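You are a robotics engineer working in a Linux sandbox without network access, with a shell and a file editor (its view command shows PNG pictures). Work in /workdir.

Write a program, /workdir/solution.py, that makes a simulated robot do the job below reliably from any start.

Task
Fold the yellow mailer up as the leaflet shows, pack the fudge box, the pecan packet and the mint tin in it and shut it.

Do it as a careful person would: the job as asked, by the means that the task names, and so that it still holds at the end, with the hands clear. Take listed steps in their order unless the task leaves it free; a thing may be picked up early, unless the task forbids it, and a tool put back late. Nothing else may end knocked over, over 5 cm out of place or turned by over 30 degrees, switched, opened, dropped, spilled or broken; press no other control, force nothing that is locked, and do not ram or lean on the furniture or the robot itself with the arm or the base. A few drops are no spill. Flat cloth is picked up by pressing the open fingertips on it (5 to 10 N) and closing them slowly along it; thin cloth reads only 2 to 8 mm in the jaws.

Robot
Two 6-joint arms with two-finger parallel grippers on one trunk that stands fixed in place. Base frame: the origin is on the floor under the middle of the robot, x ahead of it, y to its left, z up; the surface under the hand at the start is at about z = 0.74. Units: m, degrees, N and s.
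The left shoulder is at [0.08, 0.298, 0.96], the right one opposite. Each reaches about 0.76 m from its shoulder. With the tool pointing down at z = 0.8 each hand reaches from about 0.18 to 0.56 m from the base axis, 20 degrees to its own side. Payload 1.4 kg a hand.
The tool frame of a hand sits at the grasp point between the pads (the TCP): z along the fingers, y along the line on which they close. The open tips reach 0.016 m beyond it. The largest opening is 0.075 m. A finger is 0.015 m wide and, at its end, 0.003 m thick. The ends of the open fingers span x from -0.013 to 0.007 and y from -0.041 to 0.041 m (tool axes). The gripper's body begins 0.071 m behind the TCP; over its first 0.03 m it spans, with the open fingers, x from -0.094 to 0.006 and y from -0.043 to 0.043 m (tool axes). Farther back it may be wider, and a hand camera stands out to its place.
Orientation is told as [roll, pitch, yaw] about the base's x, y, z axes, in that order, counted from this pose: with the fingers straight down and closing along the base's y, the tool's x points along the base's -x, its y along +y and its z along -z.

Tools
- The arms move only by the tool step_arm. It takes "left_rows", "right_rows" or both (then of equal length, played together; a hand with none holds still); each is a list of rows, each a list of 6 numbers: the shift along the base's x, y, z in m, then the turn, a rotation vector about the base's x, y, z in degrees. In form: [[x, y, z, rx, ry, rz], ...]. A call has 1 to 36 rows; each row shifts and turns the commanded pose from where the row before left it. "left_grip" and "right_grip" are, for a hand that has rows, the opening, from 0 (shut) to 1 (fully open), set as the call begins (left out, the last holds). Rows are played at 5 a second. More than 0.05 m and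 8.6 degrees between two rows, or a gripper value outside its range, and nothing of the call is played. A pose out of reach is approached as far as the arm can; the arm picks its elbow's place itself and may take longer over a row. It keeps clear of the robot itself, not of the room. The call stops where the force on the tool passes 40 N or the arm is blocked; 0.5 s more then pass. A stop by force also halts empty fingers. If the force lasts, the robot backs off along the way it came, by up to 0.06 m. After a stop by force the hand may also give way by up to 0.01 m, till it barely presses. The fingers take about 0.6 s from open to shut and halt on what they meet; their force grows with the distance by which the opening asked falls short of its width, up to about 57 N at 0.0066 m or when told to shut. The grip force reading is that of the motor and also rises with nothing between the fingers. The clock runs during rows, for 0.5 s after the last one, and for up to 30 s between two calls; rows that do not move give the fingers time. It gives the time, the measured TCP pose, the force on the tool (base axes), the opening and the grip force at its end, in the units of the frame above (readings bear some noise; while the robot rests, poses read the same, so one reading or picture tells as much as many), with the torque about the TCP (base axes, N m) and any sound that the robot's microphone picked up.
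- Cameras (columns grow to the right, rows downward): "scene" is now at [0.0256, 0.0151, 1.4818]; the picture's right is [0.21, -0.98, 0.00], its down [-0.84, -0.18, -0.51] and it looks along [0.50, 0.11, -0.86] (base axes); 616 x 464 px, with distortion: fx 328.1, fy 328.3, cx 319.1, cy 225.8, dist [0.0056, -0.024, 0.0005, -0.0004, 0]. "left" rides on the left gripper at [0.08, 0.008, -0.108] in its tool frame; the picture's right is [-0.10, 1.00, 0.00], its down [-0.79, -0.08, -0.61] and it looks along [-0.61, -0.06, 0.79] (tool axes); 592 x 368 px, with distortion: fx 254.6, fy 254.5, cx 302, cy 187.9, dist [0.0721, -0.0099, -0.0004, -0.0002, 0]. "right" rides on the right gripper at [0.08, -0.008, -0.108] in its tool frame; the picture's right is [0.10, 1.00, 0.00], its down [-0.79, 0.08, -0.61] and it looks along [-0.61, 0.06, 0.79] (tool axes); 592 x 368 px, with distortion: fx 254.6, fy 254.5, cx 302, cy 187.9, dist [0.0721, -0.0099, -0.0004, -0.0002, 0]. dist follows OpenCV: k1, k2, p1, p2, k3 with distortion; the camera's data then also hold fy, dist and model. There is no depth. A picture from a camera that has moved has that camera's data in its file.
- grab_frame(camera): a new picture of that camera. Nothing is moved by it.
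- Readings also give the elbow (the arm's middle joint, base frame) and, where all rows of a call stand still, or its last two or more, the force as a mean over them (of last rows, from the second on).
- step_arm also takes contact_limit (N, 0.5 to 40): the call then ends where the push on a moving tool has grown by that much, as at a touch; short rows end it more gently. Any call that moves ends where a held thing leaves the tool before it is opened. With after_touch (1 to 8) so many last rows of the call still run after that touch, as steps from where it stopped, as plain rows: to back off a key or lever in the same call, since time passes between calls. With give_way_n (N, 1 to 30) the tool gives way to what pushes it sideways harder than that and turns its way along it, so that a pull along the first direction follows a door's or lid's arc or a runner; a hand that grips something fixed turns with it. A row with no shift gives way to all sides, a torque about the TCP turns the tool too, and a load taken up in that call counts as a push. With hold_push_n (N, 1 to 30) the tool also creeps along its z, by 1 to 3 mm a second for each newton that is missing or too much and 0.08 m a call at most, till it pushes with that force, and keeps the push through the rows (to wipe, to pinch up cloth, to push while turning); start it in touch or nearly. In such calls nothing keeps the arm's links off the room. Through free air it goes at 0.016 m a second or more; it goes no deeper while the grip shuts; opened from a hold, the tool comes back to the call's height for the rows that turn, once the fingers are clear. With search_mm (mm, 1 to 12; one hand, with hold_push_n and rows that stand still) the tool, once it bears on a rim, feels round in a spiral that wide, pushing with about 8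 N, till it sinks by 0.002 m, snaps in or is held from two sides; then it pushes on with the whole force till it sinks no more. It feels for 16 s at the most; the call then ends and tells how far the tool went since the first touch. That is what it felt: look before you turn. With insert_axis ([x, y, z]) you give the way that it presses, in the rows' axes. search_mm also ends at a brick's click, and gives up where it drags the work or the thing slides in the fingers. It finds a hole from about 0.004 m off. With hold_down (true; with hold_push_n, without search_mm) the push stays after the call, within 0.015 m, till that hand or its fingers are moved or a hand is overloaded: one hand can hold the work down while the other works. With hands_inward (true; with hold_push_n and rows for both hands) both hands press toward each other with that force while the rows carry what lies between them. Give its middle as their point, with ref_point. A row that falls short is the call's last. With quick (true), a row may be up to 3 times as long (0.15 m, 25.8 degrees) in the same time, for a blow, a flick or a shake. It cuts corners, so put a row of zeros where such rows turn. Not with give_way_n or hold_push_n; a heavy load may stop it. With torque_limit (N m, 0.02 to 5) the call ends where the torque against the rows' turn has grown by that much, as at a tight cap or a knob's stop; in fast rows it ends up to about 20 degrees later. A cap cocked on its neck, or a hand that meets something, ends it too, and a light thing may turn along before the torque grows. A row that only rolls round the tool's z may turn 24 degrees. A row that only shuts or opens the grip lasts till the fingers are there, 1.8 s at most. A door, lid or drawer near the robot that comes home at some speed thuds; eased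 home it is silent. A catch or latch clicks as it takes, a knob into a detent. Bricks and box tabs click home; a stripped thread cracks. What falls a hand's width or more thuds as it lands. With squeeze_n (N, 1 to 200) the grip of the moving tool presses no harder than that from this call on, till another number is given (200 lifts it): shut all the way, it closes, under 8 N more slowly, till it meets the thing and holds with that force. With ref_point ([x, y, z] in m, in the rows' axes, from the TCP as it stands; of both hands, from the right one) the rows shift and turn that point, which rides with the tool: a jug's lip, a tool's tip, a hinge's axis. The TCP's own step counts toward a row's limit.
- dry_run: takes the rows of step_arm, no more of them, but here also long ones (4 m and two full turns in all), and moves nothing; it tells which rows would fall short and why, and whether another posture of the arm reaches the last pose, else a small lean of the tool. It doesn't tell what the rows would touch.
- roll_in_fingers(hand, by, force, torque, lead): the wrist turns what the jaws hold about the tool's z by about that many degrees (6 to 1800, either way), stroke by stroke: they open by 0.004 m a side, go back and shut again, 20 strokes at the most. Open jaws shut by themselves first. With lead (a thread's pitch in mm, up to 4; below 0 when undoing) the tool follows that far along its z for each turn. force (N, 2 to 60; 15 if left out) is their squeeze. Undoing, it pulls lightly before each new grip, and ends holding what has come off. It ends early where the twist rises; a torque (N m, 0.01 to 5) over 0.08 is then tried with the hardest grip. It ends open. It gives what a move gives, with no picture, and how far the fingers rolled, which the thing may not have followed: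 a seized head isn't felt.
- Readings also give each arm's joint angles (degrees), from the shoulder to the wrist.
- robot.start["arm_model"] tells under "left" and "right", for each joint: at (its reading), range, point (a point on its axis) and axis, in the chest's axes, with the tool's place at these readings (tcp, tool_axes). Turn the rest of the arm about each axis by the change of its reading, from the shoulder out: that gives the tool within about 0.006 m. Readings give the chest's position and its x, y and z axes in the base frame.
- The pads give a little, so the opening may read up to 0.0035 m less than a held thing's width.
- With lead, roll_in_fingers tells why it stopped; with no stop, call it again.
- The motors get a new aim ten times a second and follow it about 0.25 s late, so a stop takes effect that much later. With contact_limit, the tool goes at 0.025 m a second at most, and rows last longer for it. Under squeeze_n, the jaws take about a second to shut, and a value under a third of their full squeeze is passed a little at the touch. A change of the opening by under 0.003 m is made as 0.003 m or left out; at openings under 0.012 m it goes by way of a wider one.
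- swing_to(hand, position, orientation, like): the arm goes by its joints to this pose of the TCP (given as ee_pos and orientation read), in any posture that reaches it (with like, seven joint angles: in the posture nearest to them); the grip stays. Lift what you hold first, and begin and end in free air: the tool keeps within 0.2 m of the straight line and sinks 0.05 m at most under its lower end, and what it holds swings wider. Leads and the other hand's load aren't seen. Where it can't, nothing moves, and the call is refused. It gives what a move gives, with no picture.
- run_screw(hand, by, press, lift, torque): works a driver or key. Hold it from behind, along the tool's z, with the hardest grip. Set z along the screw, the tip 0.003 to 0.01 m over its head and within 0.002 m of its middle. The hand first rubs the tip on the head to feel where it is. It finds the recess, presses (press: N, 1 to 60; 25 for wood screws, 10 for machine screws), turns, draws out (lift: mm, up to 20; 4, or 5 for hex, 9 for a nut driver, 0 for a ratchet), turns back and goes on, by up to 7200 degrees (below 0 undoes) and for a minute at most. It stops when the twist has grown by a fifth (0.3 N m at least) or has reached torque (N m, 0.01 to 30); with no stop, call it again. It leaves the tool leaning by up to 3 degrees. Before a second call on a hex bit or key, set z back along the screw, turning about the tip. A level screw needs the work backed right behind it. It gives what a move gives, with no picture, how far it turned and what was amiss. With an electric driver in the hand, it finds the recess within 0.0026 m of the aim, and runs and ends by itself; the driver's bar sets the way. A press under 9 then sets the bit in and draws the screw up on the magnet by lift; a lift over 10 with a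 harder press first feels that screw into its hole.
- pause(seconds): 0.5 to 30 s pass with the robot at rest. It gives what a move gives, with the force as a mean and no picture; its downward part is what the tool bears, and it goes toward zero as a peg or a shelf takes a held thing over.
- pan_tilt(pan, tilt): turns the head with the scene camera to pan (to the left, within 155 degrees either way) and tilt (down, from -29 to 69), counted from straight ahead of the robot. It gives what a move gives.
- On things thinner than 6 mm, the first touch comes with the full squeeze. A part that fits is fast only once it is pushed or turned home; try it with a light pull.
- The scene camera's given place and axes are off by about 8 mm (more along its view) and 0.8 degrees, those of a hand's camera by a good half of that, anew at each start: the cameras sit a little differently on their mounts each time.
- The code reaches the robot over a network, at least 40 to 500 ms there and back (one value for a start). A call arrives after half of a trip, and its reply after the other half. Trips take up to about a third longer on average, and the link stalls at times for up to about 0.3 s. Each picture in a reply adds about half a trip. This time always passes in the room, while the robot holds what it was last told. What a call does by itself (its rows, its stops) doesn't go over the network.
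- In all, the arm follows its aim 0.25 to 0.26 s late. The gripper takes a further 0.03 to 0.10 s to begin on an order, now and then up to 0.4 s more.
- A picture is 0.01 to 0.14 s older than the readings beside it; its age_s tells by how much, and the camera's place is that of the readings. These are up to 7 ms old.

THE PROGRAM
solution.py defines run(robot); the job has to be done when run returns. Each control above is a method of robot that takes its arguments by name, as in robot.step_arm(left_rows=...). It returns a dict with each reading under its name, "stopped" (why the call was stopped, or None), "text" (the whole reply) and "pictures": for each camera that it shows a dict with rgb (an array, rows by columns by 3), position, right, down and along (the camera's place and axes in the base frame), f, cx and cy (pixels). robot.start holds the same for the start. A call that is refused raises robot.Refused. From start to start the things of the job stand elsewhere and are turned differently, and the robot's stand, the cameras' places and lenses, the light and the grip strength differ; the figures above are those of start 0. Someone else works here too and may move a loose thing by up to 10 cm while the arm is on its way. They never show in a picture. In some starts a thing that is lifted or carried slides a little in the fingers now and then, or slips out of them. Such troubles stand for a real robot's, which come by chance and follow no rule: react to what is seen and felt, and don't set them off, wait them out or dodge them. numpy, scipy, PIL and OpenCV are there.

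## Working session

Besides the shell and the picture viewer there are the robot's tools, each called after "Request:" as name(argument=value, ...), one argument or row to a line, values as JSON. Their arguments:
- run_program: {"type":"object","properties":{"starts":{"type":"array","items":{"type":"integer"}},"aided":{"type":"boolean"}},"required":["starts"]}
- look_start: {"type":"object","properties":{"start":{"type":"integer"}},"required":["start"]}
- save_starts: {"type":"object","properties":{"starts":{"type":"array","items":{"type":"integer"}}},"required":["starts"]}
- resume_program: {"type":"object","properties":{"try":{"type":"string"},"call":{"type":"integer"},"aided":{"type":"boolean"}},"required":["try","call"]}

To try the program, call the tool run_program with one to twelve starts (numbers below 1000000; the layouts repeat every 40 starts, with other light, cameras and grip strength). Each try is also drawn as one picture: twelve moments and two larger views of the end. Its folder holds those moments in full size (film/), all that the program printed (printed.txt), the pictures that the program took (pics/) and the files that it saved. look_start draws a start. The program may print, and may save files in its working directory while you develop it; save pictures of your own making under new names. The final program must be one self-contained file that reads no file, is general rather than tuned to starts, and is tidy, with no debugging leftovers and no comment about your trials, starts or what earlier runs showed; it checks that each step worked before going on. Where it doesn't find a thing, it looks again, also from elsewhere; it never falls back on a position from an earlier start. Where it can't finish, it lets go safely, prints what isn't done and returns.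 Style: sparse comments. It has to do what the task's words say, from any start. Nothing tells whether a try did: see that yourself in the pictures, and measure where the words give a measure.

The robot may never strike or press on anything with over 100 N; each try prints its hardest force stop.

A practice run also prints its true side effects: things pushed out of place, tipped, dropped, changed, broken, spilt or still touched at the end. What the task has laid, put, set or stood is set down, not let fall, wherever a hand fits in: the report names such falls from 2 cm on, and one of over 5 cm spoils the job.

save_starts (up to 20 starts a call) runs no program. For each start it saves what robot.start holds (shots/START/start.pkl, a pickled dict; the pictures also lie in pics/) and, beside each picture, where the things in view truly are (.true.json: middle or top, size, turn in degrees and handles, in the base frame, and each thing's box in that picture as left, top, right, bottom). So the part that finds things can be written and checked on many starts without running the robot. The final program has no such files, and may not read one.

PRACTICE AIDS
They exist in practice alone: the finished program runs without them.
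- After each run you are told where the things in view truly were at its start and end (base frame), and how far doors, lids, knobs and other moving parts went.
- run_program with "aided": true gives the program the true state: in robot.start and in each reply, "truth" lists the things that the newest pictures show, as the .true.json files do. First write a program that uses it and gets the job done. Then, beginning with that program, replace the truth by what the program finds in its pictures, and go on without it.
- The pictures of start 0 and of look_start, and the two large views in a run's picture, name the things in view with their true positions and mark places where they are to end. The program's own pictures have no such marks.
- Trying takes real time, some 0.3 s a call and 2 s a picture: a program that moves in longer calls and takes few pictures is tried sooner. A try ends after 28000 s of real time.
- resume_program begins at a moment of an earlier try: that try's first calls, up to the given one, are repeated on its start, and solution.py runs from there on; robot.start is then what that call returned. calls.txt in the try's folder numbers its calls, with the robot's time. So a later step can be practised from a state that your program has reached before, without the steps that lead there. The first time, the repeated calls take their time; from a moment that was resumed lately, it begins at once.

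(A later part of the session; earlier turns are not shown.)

```bash
cd /workdir && wc -l core.py see.py sight.py steps.py pack.py job.py && cat job.py
```

```text
  298 core.py
  331 see.py
  176 sight.py
  647 steps.py
  203 pack.py
  237 job.py
 1892 total
from pack import *


def wing_grip(hand, bent, lid, lean=54):
    s = SIGN[hand]
    R, t = fold({'back': 89, 'lid': lid, hand + ' wing': bent})[hand + ' wing']
    return MM * (t + R @ [120 * s, 186, 0]), hand_axes(R @ (s * X * cos(lean) + Y * sin(lean)), -R @ Y), R[:, 2]


def outside(panel, x, depth, lid, flap=0):
    """A point on the outer face of the lid or its flap, so far from the crease, and the way into that face."""
    R, t = fold({'back': 89, 'lid': lid, 'flap': flap})[panel]
    return MM * (t + R @ [x, PANELS[panel][1][1] + depth, -2.5]), R[:, 2]


class Job(Packer):
    def __init__(self, robot):
        super().__init__(robot)
        self.holder, self.items, self.shunned, self.left_to_do = None, {}, set(), []

    def both(self, ways, hold=0, step=.03, **options):
        self.play({h: self.trace(h, way, step) for h, way in ways.items()}, hold, **options)

    def leave_wing(self, hand, width):
        self.move(hand, (None, None, 0 * Z), grip=width / .075, hold=3)
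        tip, R = self.arm[hand].place()
        tip = tip - .035 * R[:, 2]
        self.move(hand, (tip,), (tip + self.vector(hand, .06, .005, .01),), (self.point(hand, 200, -50, 150), self.axes(hand, 45, -50)), step=.02)

    def fold_wings(self):
        """Folds both wings in, brings the lid down till they are in the box, and creases it."""
        def wing(hand, bent, lid):
            tip, R, inward = wing_grip(hand, bent, lid)
            if hand == LEFT and bent > 55:
                R = turn(unit(np.cross(inward, -R[:, 2])), (bent - 55) * .68) @ R
                tip = tip + .0085 * unit(R[:, 1] * (R[:, 1] @ inward))
            return *self.placed((tip, R)), self.R @ inward * bent * .03 - 1.5 * Z

        def on_lid(lid, push):
            tip, inward = outside('flap', -20, 22, lid)
            return *self.placed((tip, hand_axes(slope(55, 180), -X))), push * self.R @ inward
        self.centre()
        start = [*[self.angles[h + ' wing'] for h in HANDS], self.angles['lid']]
        grips = {h: wing(h, start[k], start[2])[:2] for k, h in enumerate(HANDS)}
        self.approach(lambda: {h: self.swing(h, tip, R, -.06 * R[:, 2]) for h, (tip, R) in grips.items()}, left_grip=.5, right_grip=.5)
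        self.both({h: [grips[h]] for h in HANDS}, 1, .012)
        self.both({h: [(None,)] for h in HANDS}, 4, left_grip=0, right_grip=0, squeeze_n=200)
        self.say('pinched', *HANDS)
        for hand in HANDS:
            self.check_hold(hand, hand + ' wing')
        self.doubts.update({'left wing': 30, 'right wing': 30, 'lid': 20})
        for stages, options in (([start, (54, 54, 0)], {}), ([(56, 56, 0), (97, 93, 0)], {'left_grip': .02 / .075}), ([(97, 93, 0), (97, 93, 42)], {})):
            self.both({h: [wing(h, stage[k], stage[2]) for stage in between(stages, (5, 5, 3))] for k, h in enumerate(HANDS)}, 1, **options)
            self.say('folded', *HANDS)
        self.press(RIGHT, 1.5)
        self.leave_wing(LEFT, .03)
        tip, R, inward = on_lid(40, 1)
        self.move(LEFT, (self.point(LEFT, 170, 0, 200), R), (tip - .025 * inward,), grip=0)
        self.move(LEFT, on_lid(40, 0), on_lid(43, 1), step=.008, hold=1)
        self.say('on', *HANDS)
        self.leave_wing(RIGHT, .018)
        self.move(LEFT, *[on_lid(lid, lid / 50) for lid in range(48, 89, 5)], on_lid(88, 2.5), hold=2)
        self.say('down', LEFT)
        self.move(LEFT, *[on_lid(lid, 0) for lid in range(83, 30, -7)], (self.point(LEFT, 150, 0, 200),))
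        self.expect('lid', 62, 5)
        for hand in HANDS:
            self.expect(hand + ' wing', 88, 30)
        self.away()
        self.locate()
        self.say('wings')
        for hand in HANDS:
            if self.angles[hand + ' wing'] < 55:
                raise Trouble(f'the {hand} wing is not in the box')
            self.expect(hand + ' wing', 88)

    def brace(self):
        """Plants the left fingertips on the table behind the box, as a stop for it."""
        tip, R = self.placed((MM * np.array([30, 87, 3]), hand_axes(slope(50, 182), -X)))
        self.hover(LEFT, tip, R, 0, self.vector(LEFT, .035, .015, .095))
        self.move(LEFT, (tip + self.vector(LEFT, -.006, .012, .022), R), (tip + self.vector(LEFT, -.006, -.005, .02),), step=.015)
        self.move(LEFT, (tip,), *[(None, None, -push * Z) for push in range(1, 6)], (None, None, -12 * Z), step=.004, hold=1)
        self.say('planted', LEFT)
        self.move(LEFT, (None, None, self.vector(LEFT, 0, -2, -15)), hold=1)
        self.holder = LEFT

    def see_lid(self):
        """Finds the angles of the lid and its flap from the side."""
        tip, R = vantage(self.point(RIGHT, 40, -20, 70), self.vector(RIGHT, *slope(70, 0)), self.vector(RIGHT, 1, 0, 0), .14)
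        corner = self.point(RIGHT, 135, -130, 170)
        self.play({RIGHT: self.glide(RIGHT, corner, R)})
        self.move(RIGHT, (tip,), grip=1, hold=1)
        self.settle(RIGHT)
        view = self.look(RIGHT)
        self.move(RIGHT, (corner,))
        view.hide_hand(view.tip, view.tool, self.width(RIGHT))
        evidence, box = view.evidence(), Shape(view, self.t, self.yaw(), self.angles)
        fits = [box.changed(angles={'lid': lid, 'flap': flap}).slid(evidence, 16) for lid in range(24, 93, 4) for flap in range(0, 111, 10)]
        shape = max(fits, key=lambda fit: fit[0])[1]
        shape = shape.fitted(shape.angles, {'lid': 3, 'flap': 6})
        share = shape.score(evidence) / (evidence[cv2.dilate(shape.mask(), np.ones((61, 61))) > 0] > 0).sum()
        self.note('lid', shape.angles['lid'], shape.angles['flap'], self.R.T @ (shape.t - self.t) * 1000, shape.yaw - self.yaw(), share)
        self.say('looked')
        for panel in ('lid', 'flap'):
            self.expect(panel, shape.angles[panel], 15)
        if share < .65 or apart(shape, self.t, self.yaw()) > 35:
            raise Moved('the box has moved')
        self.t = self.t + self.R[:, 1] * ((shape.t - self.t) @ self.R[:, 1])
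        return self.angles['lid'], self.angles['flap']

    def in_front(self, y, z, push=0, down=0):
        return self.point(RIGHT, -12, y, z), self.axes(RIGHT, 47, -44, (-1, -.5, 0)), self.vector(RIGHT, 0, push, -down)

    def on_flap(self, lid, flap, push=0):
        """The right fingertips on the flap's outer face, pushing into it."""
        _, y, z = outside('flap', 0, 43, lid, flap)[0] / MM
        return self.in_front(y + 3 * cos(lid + flap), z + 1, -push * cos(lid + flap), push * sin(lid + flap))

    def bend_flap(self):
        """Bends the flat flap by pressing it down over the front wall."""
        lid = self.angles['lid']
        self.hover(RIGHT, *self.on_flap(lid, -15)[:2], 0, .03 * Z)
        self.move(RIGHT, *[self.on_flap(*stage) for stage in between([(lid, -15, 0), (lid, 0, 1), (86, 0, 1.5), (86, 20, 3.5), (84, 60, 5.5)], (4, 7, 2))], hold=1)
        self.say('bent', *HANDS)
        self.move(RIGHT, self.in_front(-110, 75), self.in_front(-135, 100), step=.015)
        self.expect('lid', 68)
        self.expect('flap', 21)

    def crease_flap(self):
        """Catches the flap's edge on the back of the fingers and pushes it well in, which leaves it bent by half and the lid high."""
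        _, y, z = outside('flap', 0, 58, self.angles['lid'], self.angles['flap'])[0] / MM
        z -= 24
        self.hover(RIGHT, *self.in_front(y - 26, z)[:2], 0, self.vector(RIGHT, .02, -.01, .05))
        self.move(RIGHT, self.in_front(y - 26, z), self.in_front(y - 8, z), step=.015)
        self.say('before', RIGHT)
        stages = between([(y - 8, z, 0), (y - 4, z - 3, 3), (max(y, -100), 64, 6), (-78, 64, 6), (-64, 72, 5), (-54, 73, 5)], (7, 10, 3))
        self.follow(RIGHT, [self.in_front(*stage) for stage in stages])
        self.move(RIGHT, self.in_front(-73, 92, 3), self.in_front(-85, 116), self.in_front(-120, 125), step=.008)

    def astride(self, y, z, push=0, down=0, roll=21):
        """Open jaws over the flap's crease, placed by the fingertip that is in front."""
        across = np.array([0, cos(roll), sin(roll)])
        R = hand_axes(self.R @ (np.cross(X, across) * cos(32) + X * sin(32)), self.R @ X)
        return self.point(RIGHT, *([18, y + 1, z + 4] + 27 * across)), R, self.vector(RIGHT, 0, push, -down)

    def tuck_flap(self):
        """One finger pushes the bent flap in over the front wall while the other brings the lid down."""
        def on_face(lid, flap, push=0, depth=44):
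            return self.astride(*outside('flap', 0, depth, lid, flap)[0][1:] / MM, push, push / 2)
        lid, flap = self.angles['lid'], self.angles['flap']
        self.hover(RIGHT, *on_face(lid, flap - 25)[:2], .054, self.vector(RIGHT, .01, -.01, .03))
        self.move(RIGHT, on_face(lid, flap - 25), on_face(lid, flap - 8), step=.01)
        self.say('before', RIGHT)
        stages = between([(lid, flap - 8, 0, 44), (lid + 2, flap + 15, 1, 43), (50, 92, 3, 38), (51, 116, 3.5, 36)], (4, 10, 5, 5))
        inside = (-37, 88, 3.5, 2), (-39, 81, 3.5, 2.5), (-41, 77, 3.5, 3.5), (-45, 75, 3, 6), (-50, 74, 2, 8, 15), (-55, 74, 1, 8, 8)
        self.follow(RIGHT, [*[on_face(*stage) for stage in stages], *[self.astride(*stage) for stage in inside]])
        self.lift(RIGHT, self.vector(RIGHT, .008, -.008, .015), self.vector(RIGHT, .06, -.035, .085))

    def press_lid(self):
        at = self.in_front
        self.hover(RIGHT, *at(-28, 135)[:2], 0, 0)
        self.move(RIGHT, at(-30, 100, 0, 2), at(-34, 70, 0, 5), at(-34, 70, 0, 12), step=.008, hold=3)
        self.say('shut', *HANDS)
        down = self.tip(RIGHT)[2] < TABLE + .071
        self.lift(RIGHT, .01 * Z, .07 * Z)
        return down

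    def shut(self):
        self.brace()
        down = False
        for _ in range(12):
            lid, flap = self.see_lid()
            if down and lid > 80 and flap > 45:
                break
            step = self.press_lid if flap > (62 if lid > 76 else 80) else self.bend_flap if flap < 10 else self.tuck_flap if flap > 40 and lid < 61 else self.crease_flap
            down = step()
        else:
            raise Trouble('the flap does not go in')
        self.lift(LEFT, self.vector(LEFT, .03, .01, .1))
        self.holder = None
        self.away()

    def recover(self):
        """Sets down what a hand still carries, lets go of everything and takes the hands away."""
        low = [hand for hand in HANDS if self.tip(hand)[2] < .97]
        loaded, self.loaded, self.holder = self.loaded, False, None
        for hand in low:
            if loaded and self.width(hand) > .038 and self.reply[hand + '_gripper_force'] > 5:
                self.arm[hand].q = self.arm[hand].joints(self.reply)
                with suppress(Trouble):
                    self.move(hand, ([*self.tip(hand)[:2], TABLE + .008], None, 0 * Z), step=.005, contact_limit=8)
        self.withdraw(*low)
        for _ in range(2):
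            with suppress(Trouble):
                return self.away()

    def insist(self, step, *args, tries=5):
        for attempt in range(tries):
            try:
                if attempt and step != self.survey:
                    self.locate()
                self.note('STEP', step.__name__, *args)
                return step(*args)
            except Trouble as trouble:
                self.note('TROUBLE', step.__name__, trouble, self.where())
                if attempt == tries - 1 or isinstance(trouble, Hopeless):
                    raise
                self.recover()

    def work(self):
        floors = 2 * HALF + np.cumsum([0] + [size[2] for size in ITEMS.values()])
        self.left_to_do = [
            ('find the mailer', self.survey),
            ('make room for it', self.clear_table),
            *[(f'raise the {wall} wall', self.raise_wall, wall) for wall in ('front', 'back')],
            *[(f'fold the {side} ears in', self.fold_ears, side) for side in HANDS],
            ('lock the left side', self.fold_left_side),
            ('lock the right side', self.fold_right_side),
            ('bring the box within reach', self.centre),
            *[(f'pack the {name}', self.pack, name, floor) for name, floor in zip(ITEMS, floors)],
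            ('fold the wings in', self.fold_wings),
            ('tuck the flap in and shut the lid', self.shut)]
        self.call('pan_tilt', pan=0, tilt=60)
        while self.left_to_do:
            self.insist(*self.left_to_do[0][1:])
            del self.left_to_do[0]


def run(robot):
    job = Job(robot)
    try:
        job.work()
    except Exception as trouble:
        with suppress(Trouble, robot.Refused):
            job.recover()
        print(f'Stopped: {trouble}. Not done: ' + ', '.join(step[0] for step in job.left_to_do) + '.')
    else:
        print('The mailer is folded, packed and shut.')
```

```bash
cd /workdir && cat steps.py
```

```text
from sight import *

END = {'back': 1, 'front': -1}
FACING = {'back': 0, 'front': 180}
STATION = .45, 0
SIDE_WAY = (160, 66, 50), (134, 80, 60), (108, 87, 72), (90, 92, 85)
WALL_WAY = (35, 0, 55), (32, 15, 52), (28, 30, 48), (22, 45, 36), (16, 60, 22), (11, 75, 10), (7, 90, 0), (2, 115, -3), (-3, 147, -10)


def laid(x, y, yaw):
    """The mailer's frame for a place on the table; at yaw 0 its lid points away from the robot."""
    return np.array([x, y, TABLE]), turn(Z, yaw - 90)


def within(frame, pose):
    return frame[0] + frame[1] @ pose[0], frame[1] @ pose[1]


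def between(stages, steps):
    stages = np.array(stages, float)
    for a, b in zip(stages, stages[1:]):
        n = int(np.abs((b - a) / steps).max()) + 1
        yield from (a + (b - a) * k / n for k in range(1, n + 1))


class Flap:
    """A panel as something to take hold of: a point of its crease, the ways out from it and along it, and its length."""

    def __init__(self, panel, side, crease, out, along, length):
        self.panel, self.side, self.length = panel, side, MM * length
        self.crease, self.out, self.along = MM * np.r_[crease, 0], out, along
        self.parent = PANELS[panel][0]

    def grip(self, bent, up=0, lean=28, camera=1):
        """The pinch on it in the mailer's frame, with itself and its parent folded by these angles."""
        R, t = fold({self.parent: up, self.panel: bent})[self.panel]
        tip = self.crease + (self.length - .019) * self.out + MM * (2 + lean / 6) * self.along
        return MM * t + R @ tip, hand_axes(R @ (self.out * cos(lean) + self.along * sin(lean)), -camera * R @ self.along)


EARS = {(side, wall): Flap(f'{side} {wall} ear', side, (90 * s, 82 * end), s * X, end * Y, 48.3) for side, s in SIGN.items() for wall, end in END.items()}
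FRONTS = [Flap('front', side, (38 * s, -54), -Y, s * X, 65) for side, s in SIGN.items()]
HOLDS = {side: Flap('front', side, (56 * s, -54), -Y, s * X, 65) for side, s in SIGN.items()}
LINERS = {side: Flap(side + ' liner', side, (167 * s, -27), s * X, Y, 62.9) for side, s in SIGN.items()}


def span_pose(hinge, inward, camera, lean, roll, width, push=0):
    """Open jaws across a flat panel: one fingertip stays just behind its crease and bears the push."""
    T = turn(np.cross(Z, inward), roll)
    lever = T @ inward * (width / 2 + .0015)
    tip = hinge + .0015 * inward + (.0007 + .006 * sin(abs(lean))) * Z - lever
    return tip, T @ hand_axes(Z * cos(lean) + camera * sin(lean), camera), np.r_[-push * Z, np.cross(lever, -push * Z)]


class Folder(Sight):
    def point(self, side, x, y, z):
        """A point of the mailer's frame in mm, with x toward that side."""
        return self.t + MM * self.vector(side, x, y, z)

    def vector(self, side, x, y, z):
        return self.R @ [SIGN[side] * x, y, z]

    def axes(self, side, elevation, azimuth, camera=(0, -1, 0)):
        return hand_axes(self.vector(side, *slope(elevation, azimuth)), self.vector(side, *camera))

    def placed(self, pose):
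        return within((self.t, self.R), pose)

    def lay(self, near=0):
        return np.array([*self.t[:2], near + wrap(self.yaw() + 90 - near)])

    def width(self, hand):
        return self.reply[hand + '_grip_width']

    def hover(self, hand, tip, R, width, shift):
        self.play({hand: self.swing(hand, tip, R, shift)}, **{hand + '_grip': width / .075})
        self.settle(hand)

    def approach(self, tracks, **options):
        """Brings hands near the mailer, and makes sure that it still lies where it was."""
        self.play(tracks(), **options)
        if not self.holder and apart(self.glance()[0], self.t, self.yaw()) > 7:
            self.away(*tracks())
            if self.locate() > 4:
                raise Moved('the mailer has moved')
            self.play(tracks(), **options)
        for hand in tracks():
            self.settle(hand)

    def near(self, hand, tip, R, width, shift):
        self.approach(lambda: {hand: self.swing(hand, tip, R, shift)}, **{hand + '_grip': width / .075})

    def skim(self, hand, start, end, R):
        """Moves the fingertips along the table; where they catch on it, tries again a little higher."""
        for lift in (0, .003, .006):
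            self.move(hand, (start + .012 * unit(start - end) + (.012 + lift) * Z, R), (start + lift * Z,), step=.012)
            self.say('low', hand)
            if self.move(hand, (end + lift * Z,), step=.005, hold=1, contact_limit=15):
                return
        raise Trouble('the fingers catch on something')

    def lift(self, hand, *shifts):
        self.arm[hand].q = self.arm[hand].joints(self.reply)
        self.move(hand, (None, None, 0 * Z), *[(self.tip(hand) + shift,) for shift in shifts])

    def release(self, hand, width=.03, back=.05):
        self.move(hand, (None, None, 0 * Z), hold=1)
        self.move(hand, (None,), grip=width / .075, hold=3)
        tip, R = self.arm[hand].place()
        self.move(hand, (tip - back * R[:, 2],))

    def withdraw(self, *hands):
        """Opens these hands where they are and lifts them clear."""
        for hand in hands:
            self.arm[hand].q, self.arm[hand].force = self.arm[hand].joints(self.reply), np.zeros(6)
        for hand in hands:
            with suppress(Trouble):
                self.move(hand, (None,), hold=1)
                self.move(hand, (None,), grip=min(self.width(hand) + .025, .075) / .075, squeeze_n=200, hold=3)
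        for hand in hands:
            for shift in (-.03 * self.felt(hand)[1][:, 2], .06 * Z):
                with suppress(Trouble):
                    self.lift(hand, shift)

    def span(self, hand, flap, place):
        """Catches a flat panel's edge with one finger and rolls it up, so that it stays raised a little."""
        length = flap.length
        wide = min(.075, length + .016)
        behind, level = (wide - length) / 2, -np.degrees(.0035 / wide)
        place = place[0] + behind * place[1], *place[1:]
        self.near(hand, *span_pose(*place, 10, wide)[:2], wide, .08 * Z)
        held = 0
        for tilt in (0, -1.3, 1.3, -1.3, -2.5, 0):
            tip, R, _ = span_pose(*place, 10, wide)
            self.move(hand, (tip + .011 * Z, R), step=.02, hold=1)
            self.move(hand, span_pose(*place, 10, wide, 1), span_pose(*place, 10, wide, 11), step=.004)
            while held < 2:
                self.move(hand, span_pose(*place, level + tilt, wide, 11), step=.005, hold=1)
                self.move(hand, span_pose(*place, level + tilt, length + behind, 11), step=.002, hold=6, grip=(length - .012) / .075, squeeze_n=8)
                width = self.width(hand)
                self.say('caught', hand)
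                self.move(hand, *[span_pose(*place, a, width, 11) for a in np.linspace(0, 42, 7)], step=.01)
                self.say('rolled', hand)
                caught = self.reply[hand + '_gripper_force'] > 2
                self.move(hand, span_pose(*place, 42, wide, 11), grip=wide / .075, step=.01, hold=2)
                if not caught:
                    break
                held += 1
            self.lift(hand, .012 * Z, .04 * Z - .02 * place[1])
            if held == 2:
                break
            if width < length - .009:
                place = place[0] - .003 * place[1], *place[1:]
        self.lift(hand, .03 * Z)
        self.say('spanned', hand)
        if not held:
            raise Trouble(f'the edge of the {flap.panel} was not caught')
        self.expect(flap.panel, 24 if flap.panel == 'front' else 18)

    def span_place(self, flap, camera, lean):
        return self.t + self.R @ flap.crease, -self.R @ flap.out, camera * self.R @ flap.along, lean

    def plan_span(self, flap):
        """The best margin, hand and place for spanning that panel."""
        plans = []
        for hand in HANDS:
            for camera in (-1, 1):
                for lean in (0, 8, -8, 16):
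                    place = self.span_place(flap, camera, lean)
                    poses = [span_pose(*place, roll, flap.length - .012) for roll in (-3, 20, 42)]
                    poses.append((poses[-1][0] + .05 * Z, poses[-1][1]))
                    plans.append((min(self.arm[hand].margin(poses), 25) - abs(lean) / 4, hand, place))
        return max(plans, key=lambda plan: plan[0])

    def first_bend(self, flap):
        """The angle at which a panel is pinched: the hand has to clear the table."""
        return max(self.angles[flap.panel], 22 if self.angles.get(flap.parent, 0) > 25 else 55)

    def take(self, hand, flap, lean=28, camera=1):
        """Raises a panel if need be, brings one finger under it and pinches it."""
        up = self.angles.get(flap.parent, 0)
        if up < 25 and self.angles[flap.panel] < 12:
            _, spanner, place = self.plan_span(flap)
            self.away(OTHER[spanner])
            self.span(spanner, flap, place)
            if spanner != hand:
                self.away(spanner)
            self.locate()
        raised = self.angles[flap.panel]
        tip, R = self.placed(flap.grip(self.first_bend(flap), up, lean, camera))
        if up > 25 or raised > 36:
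            self.near(hand, tip, R, .045, .02 * Z - .04 * R[:, 2])
            self.move(hand, (tip - .04 * R[:, 2], R), (tip,), step=.01, hold=1)
            return self.pinch(hand, flap.panel)
        out = self.R @ flap.out
        edge = self.t + self.R @ flap.crease + flap.length * (out * cos(raised) + Z * sin(raised))
        middle = edge - .019 * (out * cos(55) + Z * sin(55)) + .0225 * (Z * cos(55) - out * sin(55))
        start = tip + out * ((middle - tip) @ out) + Z * (max(middle[2], TABLE + .0155 + .0075 * sin(abs(lean))) - tip[2])
        way = out + Z * max(0, raised - 22) / 23
        self.near(hand, start, R, .045, .04 * way + .04 * Z)
        self.skim(hand, start + .025 * way, start, R)
        self.say('scooped', hand)
        self.doubts[flap.panel] = 20
        self.pinch(hand, flap.panel, tip)

    def pinch(self, hand, panel, tip=None, squeeze=200):
        self.move(hand, (tip,), grip=0, squeeze_n=squeeze, step=.003, hold=4 + (squeeze < 200))
        self.say('pinched', hand)
        self.check_hold(hand, panel)

    def check_hold(self, hand, panel):
        if self.width(hand) < .001:
            raise Trouble(f'the {panel} is not in the fingers')

    def carry(self, hand, grip, stages, push=0):
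        """Leads the pinched mailer through stages: x, y, yaw and the angles that the grip takes."""
        steps = [.02, .02, 6, 6, 6][:len(stages[0])]
        self.move(hand, *[(*within(laid(*s[:3]), grip(*s[3:])), -push * Z) for s in between(stages, steps)], hold=1)
        self.t, self.R = laid(*stages[-1][:3])
        self.check_hold(hand, 'mailer')

    def outline(self):
        frames = fold(self.angles)
        return MM * np.concatenate([frames[name][1] + panel[3] @ frames[name][0].T for name, panel in PANELS.items()])

    def inland(self, x):
        return max(x, self.edge + .09)

    def lane(self, x, y, yaw, outline):
        """The place nearest to x at which the mailer, so turned, is clear of the robot, the table's edge and the leaflet."""
        ahead, aside, _ = laid(0, 0, yaw)[1] @ outline.T
        leaflet = np.interp(y + aside, self.foot[:, 1], self.foot[:, 0])
        return np.array([min(max(self.inland(x), .12 - ahead.min()), (leaflet - ahead).min() - .015), y, yaw])

    def plan_carry(self, hand, grip, goal, swing):
        """How much of the way to the goal would be left and its cost, and the stages that this hand can lead it through."""
        here, outline, arm, plans = self.lay(), self.outline(), self.arm[hand], []
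        try:
            first = arm.posture(*self.placed(grip))
        except OutOfReach:
            return (np.inf, 0), [here]
        for x, y in ((.38, 0), (.34, 0), (.36, .05), (.36, -.05)):
            yaws = np.linspace(here[2], here[2] + swing, int(abs(swing) / 15) + 2)
            stages = [here, *[self.lane(x, y, yaw, outline) for yaw in yaws], (*goal[:2], yaws[-1])]
            q, least, done = first, 20, [here]
            for stage in between(stages, (.04, .04, 15)):
                q, error = arm.real.solve(*within(laid(*stage), grip), q)
                room = arm.room(q) if error < 5e-4 else 0
                if room < 7:
                    break
                least = min(least, room)
                done.append(stage)
            left = abs(done[-1][2] - yaws[-1]) + 400 * np.linalg.norm(done[-1][:2] - goal[:2])
            plans.append(((round(left / 5), abs(swing) / 20 + 40 * abs(y) - least), done))
        return min(plans, key=lambda plan: plan[0])

    def wall_start(self, hand, wall):
        return self.lane(.42 if wall == 'front' else .39, .06 * SIGN[hand], FACING[wall] - SIGN[hand] * WALL_WAY[0][0], self.outline())

    def ears(self, wall):
        """The ear by which each hand may raise this wall; its other ear has to stay flat."""
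        sides = [side for side in HANDS if self.angles[f'{OTHER[side]} {wall} ear'] < 8]
        return {side if wall == 'back' else OTHER[side]: EARS[side, wall] for side in sides}

    def flap_room(self, hand, flap, lean=28, camera=1, bends=()):
        up = self.angles.get(flap.parent, 0)
        poses = [self.placed(flap.grip(bent, up, lean, camera)) for bent in (self.first_bend(flap), *bends)]
        room = self.arm[hand].margin([(poses[0][0] - .04 * poses[0][1][:, 2] + .02 * Z, poses[0][1]), *poses])
        if room < 3 or up > 25 or self.angles[flap.panel] > 12:
            return room
        on_table = (self.t + self.R @ (flap.crease + (flap.length + .012) * flap.out))[0] > self.edge + .02
        return min(room, self.plan_span(flap)[0] + 2) if on_table else -1

    def wall_way(self, hand, wall):
        start, goal, s, now = self.lay(FACING[wall]), self.wall_start(hand, wall), SIGN[hand], self.angles[wall]
        way = [(np.interp(up, [30, 90], [goal[0], self.inland(.42)]), s * np.interp(up, [0, 90], [.06, .04]), FACING[wall] - s * yaw, up, bent) for yaw, up, bent in WALL_WAY]
        return [(*start, now, self.first_bend(self.ears(wall)[hand])), *[stage for stage in way if stage[3] > now - 5]]

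    def ready_hand(self, wall):
        """The hand that can raise this wall from where the mailer lies."""
        for hand, ear in self.ears(wall).items():
            way = self.wall_way(hand, wall)
            poses = [within(laid(*s[:3]), ear.grip(s[4], s[3])) for s in between(way, (.04, .04, 15, 15, 15))]
            if abs(way[0][2] - way[1][2]) < 40 and self.flap_room(hand, ear) > 6 and self.arm[hand].margin(poses) > 4:
                return hand

    def leads(self, wall):
        """Ways to take the mailer by a flap toward a place from which this wall is raised: the best for each place and sense of turning."""
        plans = {}
        flaps = [*FRONTS, *self.ears('back').values(), *self.ears('front').values()] if self.angles['front'] < 25 else FRONTS
        for flap in flaps:
            goals = [self.wall_start(hand, wall) for hand, ear in self.ears(wall).items() if flap.parent != wall or flap is ear]
< truncated lines 293-320 >
...[p[0] for p in plans]))
        R = max(plans, key=lambda plan: plan[0])[1]
        self.hover(hand, spot, R, 0, .07 * Z + .03 * unit(way))
        self.move(hand, (spot + .02 * Z, R), (spot,), (None, None, -7 * Z), step=.01, hold=1)
        self.say('on', hand)
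        self.move(hand, (spot + way,), step=.01, hold=1)
        self.say('drawn', hand)
        self.lift(hand, .07 * Z)
        self.away(hand)

    def drag(self):
        way = np.r_[self.lane(.4, 0, self.lay()[2], self.outline())[:2] - self.t[:2], 0]
        self.draw(self.t + .003 * Z, way)
        self.t = self.t + .7 * way
        self.locate()

    def lead(self, wall):
        plan = self.plan_lead(wall)
        if not plan:
            return self.drag()
        _, stages, hand, flap, lean, camera = plan
        self.note('lead', plan[0], np.round(stages[-1], 2), hand, flap.panel, lean, camera)
        self.take(hand, flap, lean, camera)
        stages = [(*stages[0], self.first_bend(flap)), *[(*stage, 85) for stage in stages]]
        self.expect(flap.panel, max(self.angles[flap.panel], 42), 3 if self.angles[flap.panel] > 60 else 10)
        self.carry(hand, lambda bent: flap.grip(bent, 0, lean, camera), stages)
        self.let_go(hand)

    def let_go(self, hand):
        self.say('let go', hand)
        self.release(hand, .04)
        self.holder, self.angles['front'] = None, min(self.angles['front'], 75)
        self.away(hand)
        self.locate()

    def raise_wall(self, wall):
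        """By one of its ears, bends a wall well over and brings it back."""
        for _ in range(5):
            hand = self.ready_hand(wall)
            if hand:
                break
            self.lead(wall)
        else:
            raise Trouble('the mailer could not be turned')
        ear, s = self.ears(wall)[hand], SIGN[hand]
        self.take(hand, ear)
        stages = self.wall_way(hand, wall)
        grip = lambda up, bent: ear.grip(bent, up)
        self.doubts.update({wall: 35, ear.panel: 20})
        self.carry(hand, grip, stages, 2)
        self.say('top', hand)
        self.carry(hand, grip, [*stages[:-4:-1], (self.inland(.4), -.05 * s, 180 - 28 * s, 82, 0) if wall == 'front' else (self.inland(.4), 0, 0, 75, 0)], 0)
        self.expect(wall, 72, 3 if wall == 'front' else 12)
        self.expect(ear.panel, 5, 10 if wall == 'back' else 3)
        self.say('back', hand)
        self.let_go(hand)

    def sweep(self, hand, wall):
        """Pushes an ear in with the fingertips, as far as its crease goes."""
        s, end, up = SIGN[hand], END[wall], self.angles[wall]

        def pose(bent, gap=0):
            R, t = fold({wall: up, f'{hand} {wall} ear': bent})[f'{hand} {wall} ear']
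            tip = MM * np.maximum(t + R @ [s * 124, end * 70, -4 - gap], [-np.inf, -np.inf, 11])
            return self.t + self.R @ tip, self.axes(hand, 55, end * np.interp(bent, [0, 140], [10, -20]), (-1, -.6, .8))
        tip, R = pose(0, 16)
        self.hover(hand, tip, R, 0, self.vector(hand, .045, 0, .07))
        self.move(hand, (tip + self.vector(hand, .045, 0, .005), R), (tip,), step=.015)
        self.say('behind', hand)
        self.move(hand, *map(pose, range(0, 91, 10)), step=.01)
        self.say('90', hand)
        self.move(hand, *map(pose, range(100, 151, 10)), step=.01, hold=1)
        self.say('swept', hand)
        self.move(hand, pose(120, 6), (self.point(hand, 125, end * 18, 30),), (self.point(hand, 160, end * 18, 90),), step=.02)
        self.say('out', hand)

    def fold_ear(self, hand, wall):
        ear = f'{hand} {wall} ear'
        for _ in range(3):
            self.sweep(hand, wall)
            self.expect(ear, 76, 30)
            self.locate()
            if self.angles[ear] > 35:
                return self.expect(ear, 76)
            self.note('TROUBLE', 'ear', ear)
        raise Trouble(f'the {ear} does not stay in')

    def hold_front(self, hand):
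        """Takes the front wall, brings the mailer to its place and holds it down; that wall leans out, so its ears are off the sides."""
        if self.holder == hand:
            return
        if self.holder:
            self.let_go(self.holder)
        flap = HOLDS[hand]
        self.take(hand, flap, 22, -1)
        self.carry(hand, lambda bent: flap.grip(bent, 0, 22, -1), [(*self.lay(), self.first_bend(flap)), (*self.lay(), 78), (self.inland(.4), 0, 0, 78)])
        self.move(hand, (None, None, self.vector(hand, 0, 1.2, -6)), hold=1)
        self.holder, self.angles['front'] = hand, 78
        self.locate()
        self.say('held', hand)

    def right_front(self, hand):
        tip, R = self.arm[hand].place()
        crease, swing = self.point(hand, 0, -54, 0), turn(self.R[:, 0], self.angles['front'] - 89)
        self.move(hand, (crease + swing @ (tip - crease), swing @ R, -6 * Z), step=.004, hold=1)
        self.angles['front'] = 88

    def fold_ears(self, hand):
        self.hold_front(OTHER[hand])
        if self.angles[hand + ' liner'] < 10:
            self.span(hand, LINERS[hand], self.span_place(LINERS[hand], -1, 8))
            self.locate()
        for wall in ('back', 'front'):
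            self.fold_ear(hand, wall)
        self.crease_side(hand)
        if hand == LEFT:
            self.away(hand)

    def press(self, hand, force):
        self.move(hand, (None, None, -force * Z), hold=1)

    def side_pose(self, hand, x, z, elevation=90, lean=28):
        """A pose whose jaws close across the hand's own side of the mailer."""
        back = cos(lean) * slope(elevation, 0) - sin(lean) * Y
        return self.point(hand, x, np.interp(z, [20, 50], [-12, -22]), z), hand_axes(self.vector(hand, *back), self.vector(hand, 0, -1, 0))

    def side_way(self, hand, *stages, **options):
        self.move(hand, *[self.side_pose(hand, *stage) for stage in stages], **{'step': .012, **options})

    def stand(self, hand):
        """Stands a half raised side up between the open jaws and pinches it together with the front ear."""
        self.side_way(hand, (200, 127, 50), grip=.6, step=.03, hold=1)
        self.settle(hand)
        self.side_way(hand, (152, 69, 50), (140, 68, 56), (116, 68, 68, 30), (94, 63, 85, 38), (92, 51, 90, 38), step=.012)
        self.say('stood', hand)
        self.doubts[hand + ' wall'] = 30
        self.right_front(OTHER[hand])
        self.say('front', *HANDS)
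        self.pinch(hand, 'side wall')
        if self.width(hand) < .0036:
            raise Trouble(f'the {hand} front ear is not in the fingers')
        self.expect(hand + ' wall', 88)
        self.press(hand, 8)

    def crease_side(self, hand):
        """Stands a side up and lets it spring back half way; from there it cannot lever the ears up."""
        tip, R = self.side_pose(hand, 237, 10, 42)
        self.hover(hand, tip, R, 0, self.vector(hand, .012, 0, .06))
        self.skim(hand, tip, self.side_pose(hand, 216, 10, 42)[0], R)
        self.say('under', hand)
        self.side_way(hand, (199, 24, 43), (180, 46, 46), *SIDE_WAY, step=.015, hold=3)
        self.say('stood', hand)
        self.side_way(hand, SIDE_WAY[1], (185, 75, 55), (205, 140, 60), step=.02)
        self.expect(hand + ' wall', 42)
        self.expect(hand + ' liner', 24)

    def right_back(self, hand):
        """Brings the back wall upright by its ear; the other side, pressed against its other ear, keeps it so."""
        ear = EARS[hand, 'back']
        up, bent = self.angles['back'], self.angles[ear.panel]
        self.hover(hand, *self.placed(ear.grip(bent, up, 42)), .03, .085 * Z)
        self.move(hand, self.placed(ear.grip(bent, up, 42)), step=.012)
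        self.pinch(hand, ear.panel, squeeze=14)
        self.move(hand, *[self.placed(ear.grip(88, a, 42)) for a in np.linspace(up, 90, 6)], (None, None, self.vector(hand, 0, -1.5, -2)), step=.008, hold=1)
        self.say('upright', hand)
        self.move(OTHER[hand], (None, None, self.vector(OTHER[hand], -4, 0, -11)), hold=2)
        self.release(hand, .025, .07)
        self.move(hand, self.side_pose(hand, 130, 150, 70))
        self.expect('back', 86, 10)

    def crease_rim(self, hand):
        """Stands a half raised side up and bends it over close to its top: under a longer lever, the liner's crease may yield instead."""
        def arc(radius, angle, inward=0, down=0):
            return *self.side_pose(hand, 96 - radius * sin(angle), 69 + radius * cos(angle), 88), self.vector(hand, -inward, 0, -down)
        self.side_way(hand, (225, 140, 50), (238, 40, 44), grip=0, step=.03)
        self.settle(hand)
        self.side_way(hand, (232, 32, 43), (185, 34, 44), (172, 52, 47), *SIDE_WAY, step=.015)
        self.say('stood', hand)
        for radius in (21, 27, 33):
            self.move(hand, arc(radius, 10), step=.006, hold=1)
            self.move(hand, arc(radius, 40, 3, 2), arc(radius, 65, 3, 4.5), step=.004, hold=2)
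            self.say('bent', hand)
            if (self.tip(hand) - arc(radius, 65)[0]) @ self.vector(hand, 1, 0, 0) < .009:
                break
        self.follow(hand, [arc(radius, 85, 1, 5), arc(radius, 102, 0, 5)])
        self.lift(hand, .07 * Z)
        self.expect(hand + ' rim', 50)

    def roll(self, hand):
        """Stands a half raised side up and rolls its liner over the ears, down between the open jaws."""
        self.side_way(hand, (225, 140, 50), (225, 60, 46), grip=.85, squeeze_n=200, step=.03)
        self.settle(hand)
        self.side_way(hand, (165, 54, 50), (110, 59, 50), (93, 68, 50), (74, 75, 52), (68, 74, 70), step=.01, hold=1)
        self.say('stood', hand)
        self.side_way(hand, (74, 66, 82), (80, 54, 92), grip=.044 / .075, step=.004)
        self.say('down', hand)
        self.side_way(hand, (88, 53, 92), grip=.02 / .075, hold=2)
        self.say('narrow', hand)
        self.side_way(hand, (88, 40, 94), grip=.026 / .075, step=.005, hold=1)
        self.say('half', hand)
        self.side_way(hand, (87, 19, 96), step=.006)
        self.say('low', hand)
        self.expect(hand + ' liner', 62)
        for squeeze in (30, 45):
            self.move(hand, (None,), grip=0, squeeze_n=squeeze, hold=7)
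            self.say('squeezed', hand)
            if self.width(hand) < .014:
                break
        return .007 < self.width(hand) < .014

    def lock(self, hand):
        """Drags the liner down in a light grip, so that its tabs go into their slots."""
        drags = 0
        for _ in range(7):
            self.side_way(hand, (89, 27, 94), grip=.016 / .075, squeeze_n=200, hold=1)
            self.say('eased', hand)
            self.move(hand, (None,), grip=0, squeeze_n=9, hold=6)
            self.say('gripped', hand)
            if self.reply[hand + '_gripper_force'] < 17:
                self.move(hand, (None, None, -13 * Z), (self.arm[hand].place()[0] - .012 * Z,), step=.004, hold=1)
                self.say('dragged', hand)
                self.press(hand, 0)
                drags += 1
            if 'click' in self.sounds or drags == 3:
                break
        self.t = self.t + self.R[:, 0] * ((self.tip(hand) - self.point(hand, 90, 0, 0)) @ self.R[:, 0])

    def leave_side(self, hand):
        self.side_way(hand, (90, 40), (90, 88), grip=.3, squeeze_n=200, step=.03)
        self.settle(hand)
        self.say('off', hand)

    def seat(self, hand):
        """Feels for the rim with the fingertips and presses it down."""
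        for x in (87, 92, 82):
            self.side_way(hand, (x, 84), grip=0, hold=3)
            self.follow(hand, [(*self.side_pose(hand, x, z), 0 * Z) for z in (78, 72)])
            self.move(hand, (self.arm[hand].place()[0] - .012 * Z,), step=.004, hold=1)
            self.say('felt', hand)
            if self.tip(hand)[2] > TABLE + .066:
                self.press(hand, 14)
                self.say('seated', hand)
                break
        self.lift(hand, .04 * Z)

    def hold_side(self, hand):
        self.hover(hand, *self.side_pose(hand, 90, 48), .035, .06 * Z)
        self.side_way(hand, (90, 48))
        self.pinch(hand, 'side wall', squeeze=20)
        self.press(hand, 8)
        self.say('holds', hand)

    def try_side(self, hand):
        self.locate()
        if self.angles[hand + ' wall'] < 25:
            self.crease_side(hand)
        if self.angles[hand + ' rim'] < 25:
            self.crease_rim(hand)
        if self.angles[hand + ' wall'] > 75:
            self.side_way(hand, (90, 110), step=.03)
            self.settle(hand)
            self.seat(hand)
        elif self.roll(hand):
            self.lock(hand)
            self.leave_side(hand)
            self.seat(hand)
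        else:
            self.leave_side(hand)
        self.side_way(hand, (120, 140, 80), (215, 150, 60), step=.03)

    def close_side(self, hand):
        """Locks this hand's side while the other hand holds the box."""
        wall, self.sounds = hand + ' wall', ''
        for _ in range(5):
            try:
                self.try_side(hand)
            except Trouble as trouble:
                self.note('TROUBLE', 'side', trouble, self.where())
                self.withdraw(hand)
                self.side_way(hand, (215, 150, 60), step=.03)
            self.expect(wall, 90 if 'click' in self.sounds else 65, 25)
            self.locate()
            if self.angles[wall] > 75 and 'click' in self.sounds:
                for panel, angle in ((wall, 90), (hand + ' rim', 87), (hand + ' liner', 92), ('front', 90), ('back', 90)):
                    self.expect(panel, angle, 2)
                return
            self.sounds = ''
            self.note('TROUBLE', 'not locked', hand)
        raise Hopeless(f'the {hand} side does not lock')

    def fold_left_side(self):
        self.hold_front(LEFT)
        self.locate()
        self.stand(RIGHT)
        self.release(LEFT, .04)
        self.holder = RIGHT
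        self.locate()
        self.right_back(LEFT)
        self.close_side(LEFT)

    def fold_right_side(self):
        self.hold_side(LEFT)
        if self.holder == RIGHT:
            self.release(RIGHT, .04, .03)
            self.move(RIGHT, self.side_pose(RIGHT, 130, 150, 70))
            self.expect('right wall', 46, 10)
        self.holder = LEFT
        self.close_side(RIGHT)
        self.away(RIGHT)

    def centre(self):
        """Slides the box, held by a side, to where its lid is in reach."""
        x, y, yaw = self.lay()
        if self.holder or abs(x - STATION[0]) > .015 or abs(y) > .025 or abs(yaw) > 7:
            hand = self.holder or (LEFT if y > 0 else RIGHT)
            if not self.holder:
                self.hold_side(hand)
            self.slide(hand)

    def slide(self, hand, y=0):
        tip, R = self.side_pose(hand, 90, 48)
        grip = self.R.T @ (tip - self.t), self.R.T @ R
        self.press(hand, 0)
        self.carry(hand, lambda: grip, [self.lay(), (STATION[0], y, 0)])
        self.release(hand, .03, .06)
        self.holder = None
        self.away(hand)
        self.locate()
```

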